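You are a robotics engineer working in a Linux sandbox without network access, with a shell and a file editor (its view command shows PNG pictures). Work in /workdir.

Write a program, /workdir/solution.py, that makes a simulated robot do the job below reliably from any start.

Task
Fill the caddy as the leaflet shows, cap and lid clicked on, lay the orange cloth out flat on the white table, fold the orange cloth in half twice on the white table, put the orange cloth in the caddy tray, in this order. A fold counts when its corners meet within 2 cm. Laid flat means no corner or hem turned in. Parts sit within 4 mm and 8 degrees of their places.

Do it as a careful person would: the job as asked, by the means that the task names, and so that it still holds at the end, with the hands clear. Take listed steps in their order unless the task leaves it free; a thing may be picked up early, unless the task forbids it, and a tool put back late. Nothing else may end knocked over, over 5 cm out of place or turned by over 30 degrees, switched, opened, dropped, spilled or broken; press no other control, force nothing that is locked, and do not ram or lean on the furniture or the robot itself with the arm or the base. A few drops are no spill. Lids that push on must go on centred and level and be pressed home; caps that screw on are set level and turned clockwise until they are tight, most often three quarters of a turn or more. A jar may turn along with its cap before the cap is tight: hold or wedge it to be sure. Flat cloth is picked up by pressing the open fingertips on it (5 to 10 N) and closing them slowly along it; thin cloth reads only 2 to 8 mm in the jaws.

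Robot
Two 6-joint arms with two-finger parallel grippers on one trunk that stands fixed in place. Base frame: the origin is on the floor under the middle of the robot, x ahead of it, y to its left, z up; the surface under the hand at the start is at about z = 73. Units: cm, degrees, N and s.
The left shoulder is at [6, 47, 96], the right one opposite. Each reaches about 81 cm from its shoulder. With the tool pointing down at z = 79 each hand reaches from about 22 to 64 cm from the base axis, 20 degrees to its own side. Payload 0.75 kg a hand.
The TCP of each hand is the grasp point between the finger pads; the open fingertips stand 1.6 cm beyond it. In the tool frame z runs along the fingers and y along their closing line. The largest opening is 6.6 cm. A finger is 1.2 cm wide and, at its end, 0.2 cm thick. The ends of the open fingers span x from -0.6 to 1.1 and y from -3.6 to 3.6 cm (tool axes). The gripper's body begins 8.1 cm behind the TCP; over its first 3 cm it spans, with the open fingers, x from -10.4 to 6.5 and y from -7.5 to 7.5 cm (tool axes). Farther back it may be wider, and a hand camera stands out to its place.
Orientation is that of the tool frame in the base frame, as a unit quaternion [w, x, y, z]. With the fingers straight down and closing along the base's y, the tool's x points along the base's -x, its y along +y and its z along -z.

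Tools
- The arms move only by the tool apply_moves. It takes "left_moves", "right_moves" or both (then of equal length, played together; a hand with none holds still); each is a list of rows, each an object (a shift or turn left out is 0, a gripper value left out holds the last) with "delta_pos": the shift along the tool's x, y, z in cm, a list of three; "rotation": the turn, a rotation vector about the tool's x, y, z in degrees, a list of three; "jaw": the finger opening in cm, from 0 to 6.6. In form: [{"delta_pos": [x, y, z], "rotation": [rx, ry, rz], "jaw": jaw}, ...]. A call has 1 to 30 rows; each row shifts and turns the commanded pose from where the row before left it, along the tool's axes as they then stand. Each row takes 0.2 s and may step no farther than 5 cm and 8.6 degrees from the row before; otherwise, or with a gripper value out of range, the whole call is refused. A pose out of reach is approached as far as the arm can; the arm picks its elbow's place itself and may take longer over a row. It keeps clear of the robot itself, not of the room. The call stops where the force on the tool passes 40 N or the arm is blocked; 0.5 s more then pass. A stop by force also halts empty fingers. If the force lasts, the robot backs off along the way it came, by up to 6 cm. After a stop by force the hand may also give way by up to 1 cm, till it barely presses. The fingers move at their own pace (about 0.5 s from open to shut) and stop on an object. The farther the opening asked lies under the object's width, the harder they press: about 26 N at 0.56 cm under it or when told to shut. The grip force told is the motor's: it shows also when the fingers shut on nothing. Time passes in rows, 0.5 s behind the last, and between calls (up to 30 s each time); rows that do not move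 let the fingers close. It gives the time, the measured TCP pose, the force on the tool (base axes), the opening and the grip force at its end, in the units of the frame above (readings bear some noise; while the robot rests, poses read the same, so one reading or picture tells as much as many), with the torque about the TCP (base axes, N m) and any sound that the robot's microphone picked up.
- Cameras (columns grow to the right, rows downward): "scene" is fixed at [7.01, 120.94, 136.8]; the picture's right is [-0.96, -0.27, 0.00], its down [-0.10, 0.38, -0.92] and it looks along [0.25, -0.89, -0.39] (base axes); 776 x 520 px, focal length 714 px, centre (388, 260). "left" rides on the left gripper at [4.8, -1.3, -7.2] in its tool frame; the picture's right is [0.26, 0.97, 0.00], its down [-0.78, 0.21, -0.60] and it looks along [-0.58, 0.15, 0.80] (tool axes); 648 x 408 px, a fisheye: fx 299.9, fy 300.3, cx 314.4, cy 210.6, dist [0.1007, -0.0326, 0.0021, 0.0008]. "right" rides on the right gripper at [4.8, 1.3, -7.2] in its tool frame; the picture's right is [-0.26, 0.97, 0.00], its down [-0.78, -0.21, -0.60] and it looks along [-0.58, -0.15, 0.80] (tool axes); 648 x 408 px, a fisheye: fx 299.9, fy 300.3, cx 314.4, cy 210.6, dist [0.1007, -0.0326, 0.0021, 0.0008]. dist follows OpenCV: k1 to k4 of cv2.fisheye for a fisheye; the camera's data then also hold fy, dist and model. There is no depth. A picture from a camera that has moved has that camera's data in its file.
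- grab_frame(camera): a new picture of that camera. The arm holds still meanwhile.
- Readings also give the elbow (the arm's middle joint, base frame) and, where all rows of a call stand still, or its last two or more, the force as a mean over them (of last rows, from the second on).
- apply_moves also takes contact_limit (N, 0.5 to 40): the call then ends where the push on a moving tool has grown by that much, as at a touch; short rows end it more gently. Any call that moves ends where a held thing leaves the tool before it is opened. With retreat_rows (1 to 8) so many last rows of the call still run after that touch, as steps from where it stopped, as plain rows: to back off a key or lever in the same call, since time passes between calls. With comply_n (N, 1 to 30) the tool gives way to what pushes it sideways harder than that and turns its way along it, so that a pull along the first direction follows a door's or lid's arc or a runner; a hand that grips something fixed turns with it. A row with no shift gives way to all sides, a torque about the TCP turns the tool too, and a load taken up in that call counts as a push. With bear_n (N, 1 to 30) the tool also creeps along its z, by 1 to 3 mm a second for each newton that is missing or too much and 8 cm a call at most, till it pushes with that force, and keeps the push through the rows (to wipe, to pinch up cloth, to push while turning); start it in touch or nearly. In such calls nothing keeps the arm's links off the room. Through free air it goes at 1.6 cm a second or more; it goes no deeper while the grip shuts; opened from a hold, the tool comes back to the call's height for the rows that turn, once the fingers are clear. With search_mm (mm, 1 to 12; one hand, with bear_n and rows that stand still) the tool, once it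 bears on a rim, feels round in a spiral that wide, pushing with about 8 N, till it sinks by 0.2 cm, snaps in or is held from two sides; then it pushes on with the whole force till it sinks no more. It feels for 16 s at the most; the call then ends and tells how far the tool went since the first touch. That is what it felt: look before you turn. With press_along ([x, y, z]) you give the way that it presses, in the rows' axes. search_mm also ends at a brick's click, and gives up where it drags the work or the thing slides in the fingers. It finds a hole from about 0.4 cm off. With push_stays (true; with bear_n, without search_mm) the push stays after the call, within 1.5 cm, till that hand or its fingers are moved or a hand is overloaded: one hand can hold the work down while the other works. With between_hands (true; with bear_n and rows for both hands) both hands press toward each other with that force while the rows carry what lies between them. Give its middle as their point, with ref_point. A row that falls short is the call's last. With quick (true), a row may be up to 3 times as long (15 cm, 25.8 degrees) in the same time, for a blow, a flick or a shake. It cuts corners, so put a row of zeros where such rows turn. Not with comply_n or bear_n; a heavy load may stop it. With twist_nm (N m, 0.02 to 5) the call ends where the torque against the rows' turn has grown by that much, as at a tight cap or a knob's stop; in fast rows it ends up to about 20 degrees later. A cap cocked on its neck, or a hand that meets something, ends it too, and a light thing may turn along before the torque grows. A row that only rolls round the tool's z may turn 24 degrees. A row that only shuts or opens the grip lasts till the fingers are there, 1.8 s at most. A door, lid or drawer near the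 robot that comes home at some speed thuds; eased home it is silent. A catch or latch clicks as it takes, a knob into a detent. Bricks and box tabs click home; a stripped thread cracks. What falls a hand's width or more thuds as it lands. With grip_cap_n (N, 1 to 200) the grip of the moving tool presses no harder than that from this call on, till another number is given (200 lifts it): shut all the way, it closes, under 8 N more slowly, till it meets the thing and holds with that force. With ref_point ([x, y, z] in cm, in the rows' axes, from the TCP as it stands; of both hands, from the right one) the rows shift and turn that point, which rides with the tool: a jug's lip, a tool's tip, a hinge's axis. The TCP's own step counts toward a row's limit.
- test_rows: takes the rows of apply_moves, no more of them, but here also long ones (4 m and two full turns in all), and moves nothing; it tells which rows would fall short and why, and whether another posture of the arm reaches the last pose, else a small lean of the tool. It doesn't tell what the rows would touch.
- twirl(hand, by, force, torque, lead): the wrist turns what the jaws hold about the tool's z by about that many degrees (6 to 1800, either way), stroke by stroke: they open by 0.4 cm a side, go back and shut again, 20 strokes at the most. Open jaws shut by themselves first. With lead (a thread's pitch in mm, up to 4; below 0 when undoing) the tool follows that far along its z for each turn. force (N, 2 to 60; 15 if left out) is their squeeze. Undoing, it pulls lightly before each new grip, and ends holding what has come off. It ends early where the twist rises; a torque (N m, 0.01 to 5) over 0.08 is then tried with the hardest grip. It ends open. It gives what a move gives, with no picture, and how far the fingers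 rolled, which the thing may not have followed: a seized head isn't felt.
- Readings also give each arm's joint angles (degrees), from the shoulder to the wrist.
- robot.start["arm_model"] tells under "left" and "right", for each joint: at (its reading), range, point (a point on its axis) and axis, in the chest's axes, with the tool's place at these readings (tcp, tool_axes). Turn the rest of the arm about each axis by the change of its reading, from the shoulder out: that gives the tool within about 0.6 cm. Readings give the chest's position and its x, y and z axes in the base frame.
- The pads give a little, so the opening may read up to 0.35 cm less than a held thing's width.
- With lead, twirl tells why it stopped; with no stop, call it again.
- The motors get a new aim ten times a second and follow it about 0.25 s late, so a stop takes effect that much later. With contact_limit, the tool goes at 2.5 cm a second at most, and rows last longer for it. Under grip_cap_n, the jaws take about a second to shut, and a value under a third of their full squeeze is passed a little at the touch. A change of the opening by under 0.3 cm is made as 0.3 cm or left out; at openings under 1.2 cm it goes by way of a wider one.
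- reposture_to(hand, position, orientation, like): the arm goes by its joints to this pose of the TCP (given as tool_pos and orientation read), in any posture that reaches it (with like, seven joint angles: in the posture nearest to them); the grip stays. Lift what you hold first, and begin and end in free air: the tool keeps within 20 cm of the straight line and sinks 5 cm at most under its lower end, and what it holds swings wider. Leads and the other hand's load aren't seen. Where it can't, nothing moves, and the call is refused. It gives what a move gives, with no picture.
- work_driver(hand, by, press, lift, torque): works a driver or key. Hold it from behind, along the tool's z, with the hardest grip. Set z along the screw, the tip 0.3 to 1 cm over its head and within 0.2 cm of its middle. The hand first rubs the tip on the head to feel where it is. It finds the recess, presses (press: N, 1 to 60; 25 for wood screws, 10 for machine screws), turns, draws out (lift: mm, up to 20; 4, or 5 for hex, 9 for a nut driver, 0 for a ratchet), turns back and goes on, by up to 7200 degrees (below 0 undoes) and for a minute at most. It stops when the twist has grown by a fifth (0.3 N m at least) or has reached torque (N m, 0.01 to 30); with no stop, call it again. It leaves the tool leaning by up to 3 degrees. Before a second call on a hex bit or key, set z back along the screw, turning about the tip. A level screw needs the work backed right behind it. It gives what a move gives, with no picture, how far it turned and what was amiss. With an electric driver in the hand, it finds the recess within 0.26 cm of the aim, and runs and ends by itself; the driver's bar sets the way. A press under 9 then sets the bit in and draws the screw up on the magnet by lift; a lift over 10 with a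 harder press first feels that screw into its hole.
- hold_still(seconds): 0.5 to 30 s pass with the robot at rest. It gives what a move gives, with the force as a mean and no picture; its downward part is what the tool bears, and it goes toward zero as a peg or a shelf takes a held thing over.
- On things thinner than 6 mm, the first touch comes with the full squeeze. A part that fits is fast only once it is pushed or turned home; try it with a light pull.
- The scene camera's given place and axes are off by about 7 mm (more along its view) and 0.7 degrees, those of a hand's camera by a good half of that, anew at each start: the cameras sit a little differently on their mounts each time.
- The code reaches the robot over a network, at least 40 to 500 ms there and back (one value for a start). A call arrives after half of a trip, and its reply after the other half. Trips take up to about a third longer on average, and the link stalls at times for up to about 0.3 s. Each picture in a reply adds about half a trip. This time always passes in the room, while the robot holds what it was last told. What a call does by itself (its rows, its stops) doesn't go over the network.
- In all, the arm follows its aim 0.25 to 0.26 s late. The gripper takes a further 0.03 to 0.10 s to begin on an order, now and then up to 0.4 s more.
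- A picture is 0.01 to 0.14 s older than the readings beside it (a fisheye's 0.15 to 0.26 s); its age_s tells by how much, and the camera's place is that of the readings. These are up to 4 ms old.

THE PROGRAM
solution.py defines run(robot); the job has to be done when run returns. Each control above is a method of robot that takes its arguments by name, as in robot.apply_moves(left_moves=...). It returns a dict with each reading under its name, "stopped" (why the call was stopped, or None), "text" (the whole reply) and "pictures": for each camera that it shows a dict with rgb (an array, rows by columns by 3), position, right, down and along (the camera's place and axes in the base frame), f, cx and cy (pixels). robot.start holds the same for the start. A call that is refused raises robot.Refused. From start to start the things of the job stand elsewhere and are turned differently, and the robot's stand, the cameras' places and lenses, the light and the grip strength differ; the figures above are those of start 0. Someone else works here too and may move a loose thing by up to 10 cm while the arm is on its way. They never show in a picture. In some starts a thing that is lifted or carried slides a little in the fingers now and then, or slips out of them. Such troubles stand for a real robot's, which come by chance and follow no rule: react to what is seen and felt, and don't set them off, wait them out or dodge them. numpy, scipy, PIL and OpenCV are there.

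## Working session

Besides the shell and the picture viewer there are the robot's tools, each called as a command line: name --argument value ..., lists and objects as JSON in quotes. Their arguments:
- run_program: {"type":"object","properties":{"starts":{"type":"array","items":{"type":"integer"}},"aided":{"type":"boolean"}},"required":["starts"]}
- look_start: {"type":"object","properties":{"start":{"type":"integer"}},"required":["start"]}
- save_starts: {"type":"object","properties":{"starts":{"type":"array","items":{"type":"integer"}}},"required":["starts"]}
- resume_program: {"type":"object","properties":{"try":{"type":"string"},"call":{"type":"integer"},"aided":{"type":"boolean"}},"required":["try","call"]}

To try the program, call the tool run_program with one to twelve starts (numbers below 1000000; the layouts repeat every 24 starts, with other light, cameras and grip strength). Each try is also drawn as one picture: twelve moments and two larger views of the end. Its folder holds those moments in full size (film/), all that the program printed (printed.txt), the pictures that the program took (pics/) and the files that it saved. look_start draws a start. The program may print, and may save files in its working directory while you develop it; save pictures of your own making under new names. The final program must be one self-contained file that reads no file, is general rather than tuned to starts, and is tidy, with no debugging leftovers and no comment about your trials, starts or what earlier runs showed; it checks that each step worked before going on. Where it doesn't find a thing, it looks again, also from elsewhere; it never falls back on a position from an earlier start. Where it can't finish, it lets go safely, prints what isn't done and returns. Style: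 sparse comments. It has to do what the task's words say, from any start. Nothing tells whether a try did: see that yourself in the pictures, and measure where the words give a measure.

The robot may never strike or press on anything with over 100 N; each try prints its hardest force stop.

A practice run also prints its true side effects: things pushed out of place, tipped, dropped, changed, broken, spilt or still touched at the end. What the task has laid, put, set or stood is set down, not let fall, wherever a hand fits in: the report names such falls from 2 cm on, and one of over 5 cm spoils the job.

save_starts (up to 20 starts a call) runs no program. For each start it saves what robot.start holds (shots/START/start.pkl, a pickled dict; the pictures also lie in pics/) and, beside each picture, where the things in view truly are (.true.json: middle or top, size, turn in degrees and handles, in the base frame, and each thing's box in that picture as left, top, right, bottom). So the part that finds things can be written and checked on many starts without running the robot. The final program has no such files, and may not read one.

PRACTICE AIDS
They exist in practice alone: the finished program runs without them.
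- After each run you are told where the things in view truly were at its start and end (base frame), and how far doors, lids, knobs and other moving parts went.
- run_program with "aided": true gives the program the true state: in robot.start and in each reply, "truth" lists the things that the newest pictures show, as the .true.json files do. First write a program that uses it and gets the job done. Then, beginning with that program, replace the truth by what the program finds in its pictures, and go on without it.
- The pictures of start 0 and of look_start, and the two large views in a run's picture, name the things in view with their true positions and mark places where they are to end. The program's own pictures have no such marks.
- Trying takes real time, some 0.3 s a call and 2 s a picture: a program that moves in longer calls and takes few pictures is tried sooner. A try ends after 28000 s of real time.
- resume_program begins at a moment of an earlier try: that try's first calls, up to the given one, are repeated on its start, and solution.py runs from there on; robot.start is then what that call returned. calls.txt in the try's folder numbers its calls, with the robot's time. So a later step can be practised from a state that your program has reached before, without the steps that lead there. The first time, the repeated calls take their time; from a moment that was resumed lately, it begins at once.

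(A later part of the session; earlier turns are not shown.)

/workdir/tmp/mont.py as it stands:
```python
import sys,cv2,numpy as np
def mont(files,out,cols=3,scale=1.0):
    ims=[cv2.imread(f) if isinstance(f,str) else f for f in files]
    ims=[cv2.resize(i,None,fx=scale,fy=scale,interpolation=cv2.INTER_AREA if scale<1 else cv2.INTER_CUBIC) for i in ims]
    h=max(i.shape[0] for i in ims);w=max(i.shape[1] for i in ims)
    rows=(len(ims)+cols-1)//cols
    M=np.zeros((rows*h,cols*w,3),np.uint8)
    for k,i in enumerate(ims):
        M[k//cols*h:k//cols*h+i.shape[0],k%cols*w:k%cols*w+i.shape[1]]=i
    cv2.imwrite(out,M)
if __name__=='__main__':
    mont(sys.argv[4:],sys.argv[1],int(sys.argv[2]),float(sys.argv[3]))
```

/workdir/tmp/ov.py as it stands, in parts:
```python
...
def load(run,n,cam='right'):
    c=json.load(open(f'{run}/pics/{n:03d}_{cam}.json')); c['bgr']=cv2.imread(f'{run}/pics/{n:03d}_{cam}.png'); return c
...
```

```bash
cd /workdir && cat src/c_models.py && cat exp/common.py && cat exp/e2.py && cat tmp/dev.py
```

```text
# ---------------------------------------------------------------- the hand as its camera sees it

PAD = vec(0.33, 0.0, 1.66)
BLADE = [(0.83, 0, 1.66), (0.83, 0.22, 1.66), (-0.16, 0, 1.66), (-0.16, 0.22, 1.66), (1.48, 1.55, -1.5),
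         (-1.81, 0.46, -3), (2.06, 2.72, -4.3), (2.06, 0.8, -4.3), (-3, 0.9, -6.4), (0, 0.9, -7), (0, 3, -7)]
KNUCKLE = [(x, y, z) for y in (0.6, 2.9) for x, z in
           ((2.1, -4.3), (2.6, -4.4), (2.9, -4.75), (3.0, -5.2), (2.9, -5.6), (2.1, -8), (1, -7.5), (1.3, -4.8))]


class Mount:
    """Where a hand's camera sits in the tool frame, measured on the fingers in its picture."""

    def __init__(self, side):
        s = 1 if side == 'left' else -1
        self.told_p = vec(4.84, -1.27 * s, -7.25)
        self.told_R = turn([0, 0, -14.94 * s]) @ np.array([[0, -0.8013, -0.5982], [1, 0, 0], [0, -0.5982, 0.8013]])
        self.told_R = Rotation.from_matrix(self.told_R).as_matrix()
        self.p, self.R = self.told_p, self.told_R

    def measure(self, view, gap):
        pairs, signs = [], []
        for s in (-1, 1):
            a, a2, b, _, d, c = (np.array(BLADE[:6]) + [0, gap / 2, 0]) * [1, s, 1]
            for piece in (segment(a, b, 0.1)[1:-1], segment(b, c, 0.25)[1:], segment(d, a2, 0.18)[:-1]):
                pairs.append(piece)
                signs += [-s] * len(piece)
        pairs, signs = np.concatenate(pairs), np.array(signs)

        def place(x):
            return view.image_of((pairs - self.told_p - x[:3]) @ (turn(x[3:]) @ self.told_R))

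        def contrast(x):
            q = place(x)
            n = 3 * normals_of(q) * signs[:, None]
            return np.clip(sample(shade, q[:, 0] + n) - sample(shade, q[:, 0] - n), -0.2, 0.8).mean()

        shade, span = np.log(view.grey + 8), np.arange(-1.0, 1.01, 0.1)
        first = max((vec(dx, dy, dz, 0, 0, 0) for dx in span for dy in span for dz in (-0.5, 0, 0.5)), key=contrast)
        x, share, _ = fit_edges(view.grey, lambda x: (signs, place), first, (np.zeros(6), [0.3] * 6), (8, 5, 3, 2), 8)
        if share > 0.6:
            self.p, self.R = self.told_p + x[:3], turn(x[3:]) @ self.told_R
        return share

    def fingers(self, view, gap):
        mask = np.zeros(view.grey.shape, np.uint8)
        for s in (-1, 1):
            for body in (BLADE, KNUCKLE):
                corners = (np.array(body) + [0, gap / 2, 0]) * [1, s, 1]
                points = (corners[:, None] + corners[None]).reshape(-1, 3) / 2
                cv2.fillConvexPoly(mask, cv2.convexHull(np.int32(view.image_of((points - self.p) @ self.R))), 1)
        return cv2.dilate(mask, np.ones((7, 7), np.uint8)) > 0


# ---------------------------------------------------------------- the caddy (origin: under the tray's middle)

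class Caddy:
    HALF, WALL, HEIGHT, FLOOR, END = 9.43, 0.45, 2.17, 0.5, 15.18
    SOCKETS = {'tin': (12.28, -5.8, 2.23, 2.67, 1.7), 'brush': (12.28, 0.0, 0.68, 1.12, 3.6),
               'spray': (12.28, 5.97, 1.62, 2.05, 3.6)}

    def __init__(self, xy=(0, 0), yaw=0.0):
        self.origin, self.yaw = at(xy, TABLE), yaw
        h, i = self.HALF, self.HALF - self.WALL
        self.boxes = [((-h, -h, 0), (h, h, self.FLOOR), 0.36), ((h, -h, 0), (self.END, h, self.FLOOR), 0.3)]
        for lo, hi in (((-h, -h), (-i, h)), ((i, -h), (h, h)), ((-h, -h), (h, -i)), ((-h, i), (h, h))):
            self.boxes.append(((*lo, 0), (*hi, self.HEIGHT), 0.42))
        pieces = []
        for half in (h, i):
            corners = [(-half, -half), (half, -half), (half, half), (-half, half)]
            pieces += [segment(at(corners[k - 1], self.HEIGHT), at(corners[k], self.HEIGHT), 0.45) for k in range(4)]
        plate = [(h, -h), (self.END, -h), (self.END, h), (h, h)]
        pieces += [segment(at(plate[k], self.FLOOR), at(plate[k + 1], self.FLOOR), 0.45) for k in range(3)]
        for x, y, inner, outer, top in self.SOCKETS.values():
            pieces += [arc(vec(x, y, top), r, n=int(16 + 12 * r)) for r in (inner, outer)]
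        self.pairs = np.concatenate(pieces)

    def world(self, points):
        return self.origin + np.asarray(points, float) @ turn([0, 0, self.yaw]).T

    def local(self, points):
        return (np.asarray(points, float) - self.origin) @ turn([0, 0, self.yaw])

    def cast(self, eye, rays):
        """Range and rough brightness of what each ray meets."""
        far, shade = np.full(len(rays), 1e3), np.ones(len(rays))

        def meet(t, valid, value):
            nearer = valid & (t > 0) & (t < far)
            far[nearer] = t[nearer]
            shade[nearer] = np.broadcast_to(value, t.shape)[nearer]

        rays = np.where(np.abs(rays) < 1e-9, 1e-9, rays)
        for lo, hi, top_shade in self.boxes:
            a, b = (np.array(lo) - eye) / rays, (np.array(hi) - eye) / rays
            enter = np.minimum(a, b)
            meet(enter.max(1), enter.max(1) < np.maximum(a, b).min(1), np.where(enter.argmax(1) == 2, top_shade, 0.2))
        for x, y, inner, outer, top in self.SOCKETS.values():
            o, d = eye[:2] - (x, y), rays[:, :2]
            t = (top - eye[2]) / rays[:, 2]
            r = np.linalg.norm(o + d * t[:, None], axis=1)
            meet(t, (r > inner) & (r < outer), 0.42)
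            dd, od = (d * d).sum(1), d @ o
            for radius, sign in ((outer, -1), (inner, 1)):
                root = od ** 2 - dd * (o @ o - radius ** 2)
                t = (-od + sign * np.sqrt(np.abs(root))) / dd
                z = eye[2] + t * rays[:, 2]
                meet(t, (root > 0) & (z > 0) & (z < top), 0.2)
        return far, shade

    def edges_seen(self, view):
        """Indices of the edge points in view, and whether each gets brighter or darker along its normal."""
        q = view.pixels(self.world(self.pairs))
        eye, n = self.local(view.p), normals_of(q)
        to_points = self.pairs[:, 0] - eye
        reach = np.linalg.norm(to_points, axis=1)
        shown = (self.cast(eye, to_points / reach[:, None])[0] > reach - 0.15) & view.sees(q[:, 0])
        before, after = (self.cast(eye, view.rays(q[:, 0] + s * n) @ turn([0, 0, self.yaw]))[1] for s in (-1.0, 1.0))
        keep = np.flatnonzero(shown & (np.abs(after - before) > 0.1))
        return keep, np.sign(after - before)[keep]

    def locate(self, view, pivot, slack, tilt=1.0, guesses=1):
        """Moves the view's pose, turning about the pivot, till the caddy's edges fit.

        Gives the share of the edge points that fit, and their number.
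        """
        R0, p0 = view.R, view.p
        points = self.world(self.pairs)

        def pose(x):
            E = turn(x[3:])
            return E @ R0, pivot + E @ (p0 - pivot) + x[:3]

        def image(x, keep):
            R, p = pose(x)
            return view.image_of((points[keep] - p) @ R)

        def edges(x):
            view.R, view.p = pose(x)
            keep, signs = self.edges_seen(view)
            return signs, lambda x: image(x, keep)

        keep, signs = (a[::2] for a in self.edges_seen(view))
        if len(keep) < 20:
            return 0.0, 0
        shade = np.log(view.grey + 10)
        slopes = np.dstack([np.clip(cv2.Sobel(shade, -1, *d) / 4, -0.15, 0.15) for d in ((1, 0), (0, 1))])
        slopes = cv2.GaussianBlur(slopes * view.clear[..., None], (0, 0), 0.8)
        span = np.arange(-slack, slack + 0.01, max(0.08, slack / 16))
        shifts = np.stack(np.meshgrid(span, span), -1).reshape(-1, 2)
        tips = [(0, 0)] + [tuple(tilt * toward(a)) for a in range(0, 360, 60) if guesses > 1]
        starts = []
        for tip in tips:
            for dz in np.linspace(-0.5, 0.5, 3) * slack:
                for spin in np.linspace(-2, 2, 3 if tilt < 2 else 5) * tilt:
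                    x = vec(0, 0, dz, *tip, spin)
                    q = image(x, keep)
                    drift = np.stack([(image(x + 0.1 * e, keep) - q)[:, 0] / 0.1 for e in np.eye(6)[:2]])
                    met = sample(slopes, q[:, 0] + np.tensordot(shifts, drift, 1), cv2.INTER_NEAREST)
                    score = (met * (normals_of(q) * signs[:, None])).sum((1, 2))
                    starts.append((score.max(), x + np.r_[shifts[score.argmax()], 0, 0, 0, 0]))
        starts = [x for _, x in sorted(starts, key=lambda s: -s[0])[:guesses + 1]] + [np.zeros(6)]
        prior, root = (np.zeros(6), [slack] * 3 + [tilt] * 3), np.sqrt(view.grey)
        fits = [fit_edges(root, edges, x, prior, (7, 5, 4, 3, 2, 2), 0.15) for x in starts]
        x, share, count = max(fits, key=lambda fit: fit[2])
        view.R, view.p = pose(x)
        return share, count

    @classmethod
    def guess(cls, view):
        """The dark oblong on the light table that looks most like the caddy."""
        cell = 0.5
        grid = np.stack(np.meshgrid(np.arange(15, 85, cell), np.arange(-75, 60, cell), indexing='ij'), -1)
        px = view.pixels(np.dstack([grid, np.full(grid.shape[:2], TABLE + 1.5)]))
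        dark = np.where(sample(view.hsv[..., 2], px) < 0.52, 1.0, -1.0) * view.sees(px)
        offsets = np.stack(np.meshgrid(*[np.arange(-22, 22.1, cell)] * 2, indexing='ij'), -1)
        middle, best = vec((cls.END - cls.HALF) / 2, 0), (-1e9, None)
        for yaw in range(-40, 41, 8):
            spin = turn([0, 0, yaw])[:2, :2]
            outside = (np.abs(offsets @ spin - middle) - vec((cls.END + cls.HALF) / 2, cls.HALF)).max(-1)
            score = cv2.filter2D(dark, -1, (outside < 0) - 2.0 * ((outside > 0.5) & (outside < 3)),
                                 borderType=cv2.BORDER_CONSTANT)
            if score.max() > best[0]:
                best = (score.max(), (grid.reshape(-1, 2)[score.argmax()], yaw))
        return cls(*best[1])


# ---------------------------------------------------------------- the round parts

def frame_along(axis):
    side = unit(np.cross(vec(0.1, 1, 0), axis))
    return np.column_stack([side, np.cross(axis, side), axis])


class Part:
    """A round part, known by its coloured bands: (colour, radius, from, to, coloured on top too)."""

    def __init__(self, name, radius, height, grip, bands, foot=0.0):
        self.name, self.radius, self.height, self.grip, self.bands, self.foot = name, radius, height, grip, bands, foot
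        self.base = None

    @staticmethod
    def outline(band, base, axis, eye):
        _, r, low, high, solid = band
        F = frame_along(axis)
        eye = (eye - base) @ F
        mid, half = math.atan2(eye[1], eye[0]), math.acos(min(1.0, r / max(norm(eye[:2]), 1e-6)))
        sides = [[vec(r * math.cos(a), r * math.sin(a), z) for z in (low, high)] for a in (mid + half, mid - half)]
        n = int(8 + 8 * r)
        pieces = [arc(low * UP, r, mid - half, mid + half, n)]
        if high > low:
            pieces.append(segment(*sides[0], 0.25))
        pieces.append(arc(high * UP, r, mid + half, mid - half + 2 * math.pi * solid, n + n // 2 * solid))
        if high > low:
            pieces.append(segment(*sides[1][::-1], 0.25))
        return np.concatenate(pieces)

    def drawn(self, view, band, base, axis):
        return view.pixels(base + self.outline(band, base, axis, view.p) @ frame_along(axis).T)

    def match(self, view, mask, base, axis=UP, band=None):
        """Pixels where the colour is as foreseen, and pixels where it is or should be."""
        q = self.drawn(view, band or self.bands[0], base, axis)[:, 0]
        pad = int(3 + 0.15 * np.ptp(q, axis=0).min())
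        lo = np.maximum(q.min(0).astype(int) - pad, 0)
        hi = np.minimum(q.max(0).astype(int) + pad + 1, mask.shape[::-1])
        if (hi - lo).min() < 2:
            return 0, 0
        window = np.s_[lo[1]:hi[1], lo[0]:hi[0]]
        shape = np.zeros(mask[window].shape, np.uint8)
        cv2.fillPoly(shape, [np.int32((q - lo) * 8)], 1, 8, 3)
        around = (cv2.dilate(shape, np.ones((2 * pad + 1,) * 2, np.uint8)) > 0) & view.clear[window]
        return int((mask[window] & around & (shape > 0)).sum()), int(((mask[window] | (shape > 0)) & around).sum())

    def fit(self, view, base, axis, spread, frame=np.eye(3), bands=None):
        """Fits the part near a given pose. spread: how far it may shift and turn about the frame's axes.

        Gives its base, its axis and the share of its outline that fits.
        """
        bands, spread = bands or self.bands, np.asarray(spread, float)
        pivot, rows = base + self.grip * axis, view.grey.shape[0]
        mask = view.mask(bands[0][0])

        def pose(x):
            new_axis = turn(frame @ x[3:]) @ axis
            return pivot + frame @ x[:3] - self.grip * new_axis, new_axis

        def overlap(x):
            both, either = self.match(view, mask, *pose(x), bands[0])
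            return both / (either + 20) - 0.004 * ((x / spread) ** 2).sum()

        def edges(x):
            at_base, at_axis = pose(x)
            pairs = [self.outline(band, at_base, at_axis, view.p) for band in bands]
            layer = np.concatenate([np.full(len(p), k * rows) for k, p in enumerate(pairs)])
            pairs = np.concatenate(pairs)

            def image(x):
                b, a = pose(x)
                return view.pixels(b + pairs @ frame_along(a).T)

            keep = view.sees(image(x)[:, 0])
            return np.ones(keep.sum()), lambda x: (image(x) + layer[:, None, None] * vec(0, 1))[keep]

        x = np.zeros(6)
        best = overlap(x)
        for size in (1.0, 0.5, 0.25, 0.12):
            for _ in range(5):
                steps = [x + s * size * spread * e for e in np.eye(6)[spread > 0.11] for s in (-1, 1)]
                scores = [overlap(step) for step in steps]
                if max(scores) <= best:
                    break
                best, x = max(scores), steps[int(np.argmax(scores))]
        layers = []
        for band in bands:
            tint = view.tint(band[0])
            shown = tint[view.mask(band[0])] if band[0] in COLOURS else np.zeros(0)
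            layers.append(np.tanh(tint / (0.6 * np.median(shown) if len(shown) > 30 else 0.3)))
        x, share, count = fit_edges(np.vstack(layers), edges, x, (np.zeros(6), spread), (8, 6, 4, 3, 2), 0.06)
        return *pose(x), share if count >= 12 else 0.0

    def find(self, views, allowed):
        """Where the part stands on the table, by all views together, or None."""
        colour, r, low, high, _ = self.bands[0]
        masks = [view.mask(colour) & view.clear for view in views]
        best = (0.0, None)
        for view, mask in zip(views, masks):
            joined = cv2.morphologyEx(mask.view(np.uint8), cv2.MORPH_CLOSE, np.ones((3, 3), np.uint8))
            _, _, stats, middles = cv2.connectedComponentsWithStats(joined)
            for area, middle in zip(stats[1:, 4], middles[1:]):
                base = at(view.on_level(middle, TABLE + self.foot + (low + high) / 2), TABLE + self.foot)
                if area < 25 or not allowed(base):
                    continue
                base, _, share = self.fit(view, base, UP, [0.8, 0.8, 0.1, 0.1, 0.1, 0.1])
                both, either = self.match(view, mask, base)
                score = both / (either + 40) * (0.5 + share)
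                if score < 0.45:
                    continue
                for other, other_mask in zip(views, masks):
                    if other is not view:
                        near = [self.match(other, other_mask, base + 0.7 * vec(i, j, 0))
                                for i in (-1, 0, 1) for j in (-1, 0, 1)]
                        both, either = max(near, key=lambda m: m[0] / (m[1] + 40))
                        score += 0.5 * (both - 0.35 * either) / (either + 100)
                if score > max(best[0], 0.45):
                    best = (score, base)
        return best[1]


def make_parts():
    return {part.name: part for part in (
        Part('tin', 2.15, 3.7, 2.3, [('yellow', 1.94, 3.7, 3.7, True), ('purple', 2.15, 1.1, 2.55, False)]),
        Part('lid', 2.4, 1.3, 0.8, [('purple', 2.4, 0.0, 1.3, True)]),
        Part('brush', 0.6, 11.0, 5.8, [('red', 0.62, 1.8, 7.1, False)], foot=0.6),
        Part('spray', 1.55, 9.6, 5.6, [('blue', 1.55, 4.0, 7.0, False)]),
        Part('cap', 1.5, 3.0, 1.7, [('blue', 1.5, 0.0, 3.0, True)]))}

import pickle, time, os


class Logged:
    def __init__(self, robot):
        self._r = robot; self.start = robot.start; self.Refused = robot.Refused
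        self._f = open('log.pkl', 'wb'); self.n = 0; self.t0 = time.time(); self.last = robot.start
        self._dump('start', {}, robot.start)
    def _dump(self, name, kw, r):
        r = dict(r)
        if r.get('pictures'):
            r['pictures'] = {c: dict(p, rgb=None) for c, p in r['pictures'].items()}
        pickle.dump((self.n, name, kw, r, time.time() - self.t0), self._f); self._f.flush()
    def __getattr__(self, name):
        fn = getattr(self._r, name)
        def call(**kw):
            r = fn(**kw); self.n += 1; self.last = r
            self._dump(name, kw, r)
            return r
        return call


class XArm:
    def __init__(s, robot, side):
        s.robot, s.side = robot, side
        s.sh = vec(6, 47 if side == 'left' else -47, 96)
        s.read(robot.start); s.sync()
    def read(s, r):
        s.p = vec(*r[s.side + '_tool_pos']); q = r[s.side + '_orientation']
        s.R = Rotation.from_quat([q[1], q[2], q[3], q[0]]).as_matrix()
        s.q = vec(*r[s.side + '_joint angles']); s.gap = r[s.side + '_finger_gap']; s.f = vec(*r[s.side + '_force']); s.r = r
    def sync(s):
        s.cp, s.ca = s.p.copy(), angles_of(s.R)
        az = heading(s.cp - s.sh); s.ca[0] = az + wrap(s.ca[0] - az)
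    def rows(s, way, step=4.0, jaw=None):
        out = []
        for p, a in way:
            p = np.array(p, float); a = s.ca.copy() if a is None else np.r_[a, 0, 0][:3].astype(float)
            n = max(1, math.ceil(norm(p - s.cp) / step), math.ceil(norm(a - s.ca) / 7.5))
            p0, a0 = s.cp, s.ca
            for k in range(1, n + 1):
                pk, ak = p0 + (p - p0) * k / n, a0 + (a - a0) * k / n
                Rc = attitude(*s.ca)
                row = {'delta_pos': list(map(float, Rc.T @ (pk - s.cp))), 'rotation': list(map(float, turn_of(Rc.T @ attitude(*ak))))}
                if jaw is not None: row['jaw'] = jaw
                out.append(row); s.cp, s.ca = pk, ak
        return out
    def play(s, rows, **kw):
        for k in range(0, len(rows), 30):
            r = s.robot.apply_moves(**{s.side + '_moves': rows[k:k + 30]}, **kw); s.read(r)
            if r['stopped']:
                print(s.side, 'STOPPED', r['stopped']); s.sync(); break
        return r
    def go(s, p, a=None, step=4.0, jaw=None, rest=0, **kw):
        return s.play(s.rows([(p, a)], step, jaw) + [{}] * rest, **kw)
    def az(s, p):
        return heading(vec(*p[:2]) - s.sh[:2])
    def shot(s, cam=None):
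        return s.robot.grab_frame(camera=cam or s.side)


def truth_of(r):
    t = r.get('truth')
    if isinstance(t, dict): t = t.get('things', t)
    return {x['name']: x for x in t}

def run(robot):
    robot = Logged(robot)
    T = truth_of(robot.start)
    L, Rr = XArm(robot, 'left'), XArm(robot, 'right')
    c = vec(*T['cleaning caddy']['centre'])
    L.go([40, c[1] + 48, 86], [0, -30], rest=1); L.shot()
    for j in (4.5, 3.0, 1.2, 0.0):
        L.go(L.cp, jaw=j, rest=3); L.shot(); print(L.gap, end=' ')
    L.go([35, 40, 100], [0, 0], jaw=6.6)
    for n in ['putty tin', 'putty lid', 'dust brush', 'screen spray', 'spray cap']:
        p = vec(*T[n]['centre']); top = T[n]['foot_top_z'][1]
        if norm(p[:2] - Rr.sh[:2]) > 64: continue
        yaw = Rr.az(p)
        Rr.go(at(Rr.cp, 92)); Rr.go(at(p, 92), [yaw, 15])
        Rr.go(at(p - at(toward(yaw) * 2, 0), top + 6), [yaw, 15], rest=1); Rr.shot()
        Rr.go(at(p, top + 2.8), [yaw, 15], rest=1); Rr.shot()
import sys,glob,json,pickle,os
sys.path.insert(0,'/workdir/tmp')
from mont import mont
for _f in sorted(glob.glob('/workdir/src/[a-z]_*.py')): exec(compile(open(_f).read(),_f,'exec'))
np.set_printoptions(precision=2,suppress=True,linewidth=170)
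def pic(run,n,cam):
    c=json.load(open(f'{run}/pics/{n:03d}_{cam}.json')); c['rgb']=cv2.imread(f'{run}/pics/{n:03d}_{cam}.png')[:,:,::-1]; return c
def log(run):
    f=open(run+'/log.pkl','rb');o=[]
    while True:
        try:o.append(pickle.load(f))
        except Exception: return o
def shots(run,cam=None):
    """(n,cam,picture,last readings,truth) for each picture of a run"""
    files=sorted(glob.glob(run+'/pics/*.png'),key=lambda f:int(os.path.basename(f).split('_')[0]));o=[];last=None
    js=[(f,json.load(open(f[:-3]+'json'))) for f in files]; k=0
    for e in log(run):
        r=e[3]
        if 'left_tool_pos' in r: last=r
        for c,p in (r.get('pictures') or {}).items():
            m=[i for i,(f,j) in enumerate(js) if f.endswith(c+'.png') and np.allclose(j['position'],p['position']) and j['age_s']==p['age_s']]
            if not m: continue
            f=js.pop(m[0])[0]
            if cam and c!=cam: continue
            o.append((int(os.path.basename(f).split('_')[0]),c,dict(p,rgb=cv2.imread(f)[:,:,::-1]),last,{t['name']:t for t in r.get('truth',[])}))
    return o
def canvas(v,sc=1.5,g=0.75):
    return cv2.resize(np.clip((v.rgb[:,:,::-1]/255.)**g*290,0,255).astype(np.uint8),None,fx=sc,fy=sc,interpolation=cv2.INTER_CUBIC)
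def dots(im,px,sc=1.5,col=(0,255,0),r=1):
    for q in np.reshape(px,(-1,2)):
        if np.all(np.abs(q)<5000): cv2.circle(im,tuple(np.int32(((q+.5)*sc-.5)*16)),int(r*16),col,-1,cv2.LINE_AA,4)
def gn(res,x,its=3,c=1.0,nrob=None):
    x=np.array(x,float)
    for _ in range(its):
        r=res(x);J=np.column_stack([(res(x+1e-4*e)-r)/1e-4 for e in np.eye(len(x))]);d=np.zeros(len(x))
        for _ in range(6):
            m=r+J@d;w=1/(1+(m/c)**2)
            if nrob is not None:w[nrob:]=1
            H=J.T@(w[:,None]*J);d=-np.linalg.solve(H,J.T@(w*r))
        x=x+d
    return x,res(x),np.sqrt(np.diag(np.linalg.inv(H)))
```

View /workdir/start0/pics/000_scene.png

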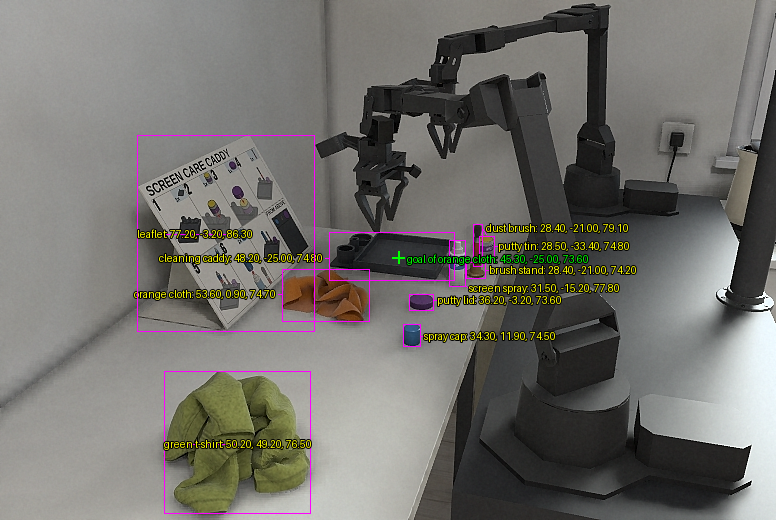

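```bash
cd /workdir && cat shots/0/pics/000_scene.true.json | head -c 3500; echo; ls runs/005_start2 runs/005_start2/film; cat tmp/summ.py; cat tmp/mont.py; python3 tmp/summ.py | head -60
```

```text
{"time_s": 0.0, "things": [{"name": "screen spray", "centre": [31.5, -15.2, 77.8], "size": [3.1, 3.1, 9.6], "yaw": 131.0, "tilt": 0, "foot_top_z": [73.0, 82.6], "box": [449, 240, 465, 286]}, {"name": "dust brush", "centre": [28.4, -21.0, 79.1], "size": [1.8, 1.8, 11.0], "yaw": -84.0, "tilt": 0, "foot_top_z": [73.6, 84.6], "box": [473, 224, 482, 266]}, {"name": "putty tin", "centre": [28.5, -33.4, 74.8], "size": [4.3, 4.3, 3.7], "yaw": -22.0, "tilt": 0, "foot_top_z": [73.0, 76.7], "box": [479, 236, 494, 257]}, {"name": "spray cap", "centre": [34.3, 11.9, 74.5], "size": [3.0, 3.0, 3.0], "yaw": 134.0, "tilt": 0, "foot_top_z": [73.0, 76.0], "box": [403, 324, 420, 346]}, {"name": "putty lid", "centre": [36.2, -3.2, 73.6], "size": [4.8, 4.8, 1.3], "yaw": 49.0, "tilt": 0, "foot_top_z": [73.0, 74.3], "box": [409, 294, 433, 310]}, {"name": "orange cloth", "centre": [53.6, 0.9, 74.7], "corners": [[54.4, -11.3, 73.1], [60.0, -8.0, 74.2], [61.9, 6.6, 73.1], [44.5, 8.4, 74.0]], "top_z": 78.4, "own_corners": [[44.5, 8.4, 74.0], [47.2, 2.6, 73.1], [54.4, -11.3, 73.1], [58.9, 3.6, 75.0]], "lies_open": 0.3, "box": [282, 269, 369, 321]}, {"name": "white table", "top": [56.8, 28.0, 73.0], "size": [132.0, 64.0], "yaw": -90.0}, {"name": "caddy tray", "top": [45.3, -25.0, 73.6], "size": [18.0, 18.0], "yaw": -90.0}, {"name": "brush stand", "centre": [28.4, -21.0, 74.2], "size": [3.9, 3.9, 2.4], "yaw": -84.0, "tilt": 0, "foot_top_z": [73.0, 75.4], "box": [466, 262, 485, 278]}, {"name": "cleaning caddy", "centre": [48.2, -25.0, 74.8], "size": [18.8, 24.6, 3.6], "yaw": -90.0, "tilt": 0, "foot_top_z":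 [73.0, 76.6], "box": [329, 232, 454, 280]}, {"name": "leaflet", "centre": [77.2, -3.2, 86.3], "size": [42.0, 19.3, 26.5], "yaw": -91.0, "tilt": 0, "foot_top_z": [73.0, 99.5], "box": [137, 135, 314, 331]}, {"name": "green t-shirt", "centre": [50.2, 49.2, 76.5], "corners": [[38.7, 52.1, 73.3], [55.3, 40.5, 79.0], [59.8, 48.9, 76.1], [49.1, 61.5, 73.3]], "top_z": 83.3, "own_corners": [[52.6, 43.1, 73.1], [47.9, 48.2, 73.1], [51.2, 59.9, 73.1], [54.0, 51.6, 73.1]], "lies_open": 0.17, "neck": [52.3, 50.7, 80.7], "box": [164, 371, 310, 513]}]}
runs/005_start2:
calls.txt
film
film.png
log.pkl
pics
printed.txt
solution.py

runs/005_start2/film:
00_0s.png
01_5s.png
02_5s.png
03_11s.png
04_16s.png
05_21s.png
06_21s.png
07_26s.png
08_31s.png
09_37s.png
10_37s.png
11_38s.png
import json,pickle,glob
for s in range(24):
    d=pickle.load(open(f'shots/{s}/start.pkl','rb'))
    th={}
    for c in ['scene','left','right']:
        for t in json.load(open(f'shots/{s}/pics/000_{c}.true.json'))['things']:
            th[t['name']]=t
    print('==',s,'L',d['left_tool_pos'],'R',d['right_tool_pos'],'chest',d['chest position'],'scene',d['pictures']['scene']['position'], d['pictures']['scene']['f'], d['pictures']['left']['f'])
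    for n,t in sorted(th.items()):
        print('   ',n,t.get('centre',t.get('top')),t.get('size'),t.get('yaw'),t.get('lies_open',''),t.get('top_z',''))
import sys,cv2,numpy as np
def mont(files,out,cols=3,scale=1.0):
    ims=[cv2.imread(f) if isinstance(f,str) else f for f in files]
    ims=[cv2.resize(i,None,fx=scale,fy=scale,interpolation=cv2.INTER_AREA if scale<1 else cv2.INTER_CUBIC) for i in ims]
    h=max(i.shape[0] for i in ims);w=max(i.shape[1] for i in ims)
    rows=(len(ims)+cols-1)//cols
    M=np.zeros((rows*h,cols*w,3),np.uint8)
    for k,i in enumerate(ims):
        M[k//cols*h:k//cols*h+i.shape[0],k%cols*w:k%cols*w+i.shape[1]]=i
    cv2.imwrite(out,M)
if __name__=='__main__':
    mont(sys.argv[4:],sys.argv[1],int(sys.argv[2]),float(sys.argv[3]))
== 0 L [39.96, 12.0, 96.33] R [36.12, -20.95, 100.69] chest [0.01, -0.01, 95.99] scene [  7.01 120.94 136.8 ] 714.3 299.9
    brush stand [28.4, -21.0, 74.2] [3.9, 3.9, 2.4] -84.0  
    caddy tray [45.3, -25.0, 73.6] [18.0, 18.0] -90.0  
    cleaning caddy [48.2, -25.0, 74.8] [18.8, 24.6, 3.6] -90.0  
    dust brush [28.4, -21.0, 79.1] [1.8, 1.8, 11.0] -84.0  
    green t-shirt [50.2, 49.2, 76.5] None None 0.17 83.3
    leaflet [77.2, -3.2, 86.3] [42.0, 19.3, 26.5] -91.0  
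    orange cloth [53.6, 0.9, 74.7] None None 0.3 78.4
    putty lid [36.2, -3.2, 73.6] [4.8, 4.8, 1.3] 49.0  
    putty tin [28.5, -33.4, 74.8] [4.3, 4.3, 3.7] -22.0  
    screen spray [31.5, -15.2, 77.8] [3.1, 3.1, 9.6] 131.0  
    spray cap [34.3, 11.9, 74.5] [3.0, 3.0, 3.0] 134.0  
    white table [56.8, 28.0, 73.0] [132.0, 64.0] -90.0  
== 1 L [28.77, 2.84, 104.71] R [32.76, -33.06, 106.89] chest [0.0, 0.01, 95.98] scene [  1.95 -85.82 125.25] 618.9 299.9
    brush stand [32.2, -35.8, 74.2] [3.9, 3.9, 2.4] -92.0  
    caddy tray [45.3, -35.0, 73.6] [18.0, 18.0] -90.0  
    cleaning caddy [48.2, -35.0, 74.8] [18.8, 24.6, 3.6] -90.0  
    dust brush [32.2, -35.8, 79.1] [1.8, 1.8, 11.0] -92.0  
    orange cloth [54.5, -11.1, 74.5] None None 0.3 78.3
    putty lid [41.8, -21.4, 73.6] [4.8, 4.8, 1.3] -86.0  
    putty tin [31.8, -43.1, 74.8] [4.3, 4.3, 3.7] -101.0  
    screen spray [28.9, -20.0, 77.8] [3.1, 3.1, 9.6] -38.0  
    spray cap [28.8, -10.6, 74.5] [3.0, 3.0, 3.0] 57.0  
    white table [56.8, 18.0, 73.0] [132.0, 64.0] -90.0  
== 2 L [28.52, 4.9, 105.28] R [35.75, -21.53, 104.25] chest [0.02, 0.0, 96.0] scene [ 16.83 -87.16 110.94] 714.3 299.9
    brush stand [33.8, -34.1, 74.2] [3.9, 3.9, 2.4] -112.0  
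    caddy tray [50.3, -30.0, 73.6] [18.0, 18.0] -90.0  
    cleaning caddy [53.2, -30.0, 74.8] [18.8, 24.6, 3.6] -90.0  
    dust brush [33.8, -34.1, 79.1] [1.8, 1.8, 11.0] -112.0  
    orange cloth [57.7, -3.4, 74.9] None None 0.24 78.9
    putty lid [40.0, 2.9, 73.6] [4.8, 4.8, 1.3] -162.0  
    putty tin [32.3, -24.2, 74.8] [4.3, 4.3, 3.7] 30.0  
    screen spray [43.1, -11.5, 77.8] [3.1, 3.1, 9.6] -151.0  
    spray cap [30.9, -12.7, 74.5] [3.0, 3.0, 3.0] 98.0  
    white table [61.8, 23.0, 73.0] [132.0, 64.0] -90.0  
== 3 L [28.15, 6.52, 104.36] R [35.22, -30.89, 100.45] chest [0.01, -0.01, 96.01] scene [  8.93  -6.17 215.17] 714.3 299.9
    brush stand [35.6, -30.5, 74.2] [3.9, 3.9, 2.4] -90.0  
    caddy tray [50.3, -30.0, 73.6] [18.0, 18.0] -90.0  
    cleaning caddy [53.2, -30.0, 74.8] [18.8, 24.6, 3.6] -90.0  
    dust brush [35.6, -30.5, 79.1] [1.8, 1.8, 11.0] -90.0  
    orange cloth [55.2, -5.3, 75.1] None None 0.22 80.7
    putty lid [34.1, -23.5, 73.6] [4.8, 4.8, 1.3] 7.0  
    putty tin [36.0, -37.6, 74.8] [4.3, 4.3, 3.7] -133.0  
    screen spray [38.6, -0.6, 77.8] [3.1, 3.1, 9.6] -166.0  
    spray cap [44.0, -13.2, 74.5] [3.0, 3.0, 3.0] -169.0  
    white table [61.8, 23.0, 73.0] [132.0, 64.0] -90.0  
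== 4 L [32.5, 13.89, 100.6] R [37.23, -18.69, 97.53] chest [-0.02, -0.0, 95.99] scene [  5.32  91.58 123.06] 669.3 299.9
    brush stand [31.0, -20.8, 74.2] [3.9, 3.9, 2.4] -72.0  
    caddy tray [45.3, -20.0, 73.6] [18.0, 18.0] -90.0  
    cleaning caddy [48.2, -20.0, 74.8] [18.8, 24.6, 3.6] -90.0  
    dust brush [31.0, -20.8, 79.1] [1.8, 1.8, 11.0] -72.0  
    leaflet [74.0, -4.1, 86.3] [42.0, 19.3, 26.5] -90.0  
    orange cloth [48.9, 9.7, 74.8] None None 0.26 78.2
    putty lid [30.3, -11.4, 73.6] [4.8, 4.8, 1.3] 38.0  
    putty tin [29.4, -28.5, 74.8] [4.3, 4.3, 3.7] -75.0  
    screen spray [33.1, -2.9, 77.8] [3.1, 3.1, 9.6] 67.0  
    spray cap [38.6, 3.6, 74.5] [3.0, 3.0, 3.0] 68.0  
    white table [56.8, 33.0, 73.0] [132.0, 64.0] -90.0  
== 5 L [26.78, 11.15, 106.04] R [33.04, -12.33, 100.28] chest [0.01, 0.01, 96.01] scene [-26.13 -50.05 125.92] 714.3 299.9
    brush stand [29.7, -16.1, 74.2] [3.9, 3.9, 2.4] -90.0  Traceback (most recent call last):
  File "/workdir/tmp/summ.py", line 8, in <module>
    print('==',s,'L',d['left_tool_pos'],'R',d['right_tool_pos'],'chest',d['chest position'],'scene',d['pictures']['scene']['position'], d['pictures']['scene']['f'], d['pictures']['left']['f'])
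    ~~~~~^^^^^^^^^^^^^^^^^^^^^^^^^^^^^^^^^^^^^^^^^^^^^^^^^^^^^^^^^^^^^^^^^^^^^^^^^^^^^^^^^^^^^^^^^^^^^^^^^^^^^^^^^^^^^^^^^^^^^^^^^^^^^^^^^^^^^^^^^^^^^^^^^^^^^^^^^^^^^^^^^^^^^^^^^^^^^^^^^^^^^^^
BrokenPipeError: [Errno 32] Broken pipe
```

```bash
cd /workdir && python3 -c "
import pickle,json
d=pickle.load(open('shots/0/start.pkl','rb'))
m=d['arm_model']
for s in ('left','right'):
    print(s)
    for k,v in m[s].items():
        if isinstance(v,list) and isinstance(v[0],dict):
            for j in v: print('  ',j)
        else: print('  ',k,v)
print([k for k in d])
"; python3 - <<'E'
import json
for s in range(24):
    th={}
    for c in ['scene','left','right']:
        for t in json.load(open(f'/workdir/shots/{s}/pics/000_{c}.true.json'))['things']: th[t['name']]=t
    c=th['orange cloth']; tr=th['caddy tray']['top']; l=th.get('leaflet',{}).get('centre'); g=th.get('green t-shirt',{}).get('centre')
    import pickle; d=pickle.load(open(f'/workdir/shots/{s}/start.pkl','rb'))
    print(s,tr[:2],'cloth',c['centre'][:2],c['lies_open'],'leaf',l and l[:2],'shirt',g and g[:2],'scene',[round(x) for x in d['pictures']['scene']['position']])
E
```

```text
left
   at [45.87, 28.13, 0.0, 68.28, 0.07, 84.83, 45.53]
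   range [[-175.0, 175.0], [-104.0, 70.0], [0.0, 0.0], [2.0, 178.0], [-175.0, 175.0], [-105.0, 126.0], [-175.0, 175.0]]
   point [[6.0, 47.0, -4.8], [6.0, 47.0, 0.0], [6.0, 47.0, 0.0], [19.51, 33.08, 23.65], [33.35, 18.81, 21.41], [40.27, 11.68, 20.3], [40.1, 11.84, 9.83]]
   axis [[0.0, 0.0, -1.0], [0.7177, 0.6963, 0.0], [0.0, 0.0, 0.0], [0.7177, 0.6963, 0.0], [-0.692, 0.7132, 0.1117], [0.7176, 0.6964, -0.0012], [0.016, -0.0147, 0.9998]]
   slides [False, False, False, False, False, False, False]
   tcp [39.96, 11.98, 0.33]
   tool_axes [[-0.9999, 0.0048, 0.0153], [0.0051, 0.9999, 0.0146], [-0.0152, 0.0147, -0.9998]]
right
   at [40.85, 8.78, 0.0, 89.05, 0.02, 83.35, 40.57]
   range [[-175.0, 175.0], [-104.0, 70.0], [0.0, 0.0], [2.0, 178.0], [-175.0, 175.0], [-105.0, 126.0], [-175.0, 175.0]]
   point [[6.0, -47.0, -4.81], [6.0, -47.0, 0.0], [6.0, -47.0, 0.0], [13.92, -40.16, 28.74], [28.9, -27.2, 26.02], [36.4, -20.72, 24.65], [36.23, -20.85, 14.18]]
   axis [[0.0, 0.0, 1.0], [-0.6541, 0.7564, 0.0], [0.0, 0.0, 0.0], [-0.6541, 0.7564, 0.0], [0.7494, 0.648, -0.1362], [-0.654, 0.7565, 0.0003], [-0.0157, -0.0131, -0.9998]]
   slides [False, False, False, False, False, False, False]
   tcp [36.09, -20.98, 4.68]
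   tool_axes [[-0.9999, -0.004, 0.015], [-0.0042, 0.9999, -0.0131], [-0.0149, -0.0131, -0.9998]]
['stopped', 'text', 'time', 'left_tool_pos', 'left_orientation', 'left_force', 'left_ft_torque', 'left_finger_gap', 'left_grasp_force', 'left_joint angles', 'left_elbow', 'right_tool_pos', 'right_orientation', 'right_force', 'right_ft_torque', 'right_finger_gap', 'right_grasp_force', 'right_joint angles', 'right_elbow', 'chest position', 'chest axes', 'pictures', 'arm_model']
0 [45.3, -25.0] cloth [53.6, 0.9] 0.3 leaf [77.2, -3.2] shirt [50.2, 49.2] scene [7, 121, 137]
1 [45.3, -35.0] cloth [54.5, -11.1] 0.3 leaf None shirt None scene [2, -86, 125]
2 [50.3, -30.0] cloth [57.7, -3.4] 0.24 leaf None shirt None scene [17, -87, 111]
3 [50.3, -30.0] cloth [55.2, -5.3] 0.22 leaf None shirt None scene [9, -6, 215]
4 [45.3, -20.0] cloth [48.9, 9.7] 0.26 leaf [74.0, -4.1] shirt None scene [5, 92, 123]
5 [45.3, -20.0] cloth [52.7, 2.6] 0.3 leaf None shirt None scene [-26, -50, 126]
6 [45.3, -25.0] cloth [51.2, -1.9] 0.23 leaf [75.9, -13.9] shirt None scene [-55, 83, 140]
7 [45.3, -40.0] cloth [52.0, -16.9] 0.31 leaf None shirt [50.2, 34.1] scene [-20, 57, 117]
8 [45.3, -30.0] cloth [56.6, -7.7] 0.21 leaf [74.5, -11.1] shirt None scene [-30, 56, 129]
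9 [45.3, -35.0] cloth [53.0, -12.6] 0.2 leaf None shirt [50.2, 39.1] scene [15, 80, 119]
10 [45.3, -35.0] cloth [51.2, -9.7] 0.23 leaf None shirt None scene [-30, 54, 125]
11 [45.3, -25.0] cloth [54.3, -0.2] 0.24 leaf [74.4, -7.2] shirt None scene [-1, -75, 124]
12 [50.3, -25.0] cloth [57.5, 1.3] 0.26 leaf None shirt None scene [30, 96, 110]
13 [45.3, -25.0] cloth [49.4, -0.2] 0.3 leaf None shirt None scene [2, -81, 123]
14 [45.3, -25.0] cloth [47.6, -1.8] 0.24 leaf [75.6, -4.4] shirt None scene [9, 91, 116]
15 [45.3, -30.0] cloth [55.9, -7.6] 0.23 leaf None shirt None scene [1, -83, 119]
16 [45.3, -40.0] cloth [52.8, -12.6] 0.25 leaf [74.4, -22.7] shirt None scene [14, -95, 125]
17 [45.3, -20.0] cloth [51.4, 8.1] 0.33 leaf [76.3, -1.2] shirt None scene [4, 92, 119]
18 [45.3, -35.0] cloth [50.9, -11.1] 0.24 leaf None shirt None scene [3, -27, 178]
19 [45.3, -30.0] cloth [53.8, -1.9] 0.31 leaf [75.0, -19.2] shirt None scene [13, 84, 121]
20 [45.3, -25.0] cloth [53.4, 1.2] 0.23 leaf [73.9, -13.9] shirt None scene [17, -79, 124]
21 [50.3, -30.0] cloth [60.8, -4.2] 0.22 leaf [79.0, -15.5] shirt None scene [-32, 55, 112]
22 [45.3, -30.0] cloth [53.2, -6.6] 0.29 leaf [71.9, -20.5] shirt None scene [-25, 65, 123]
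23 [45.3, -25.0] cloth [53.1, -2.2] 0.22 leaf [72.6, -11.2] shirt None scene [17, 14, 183]
```

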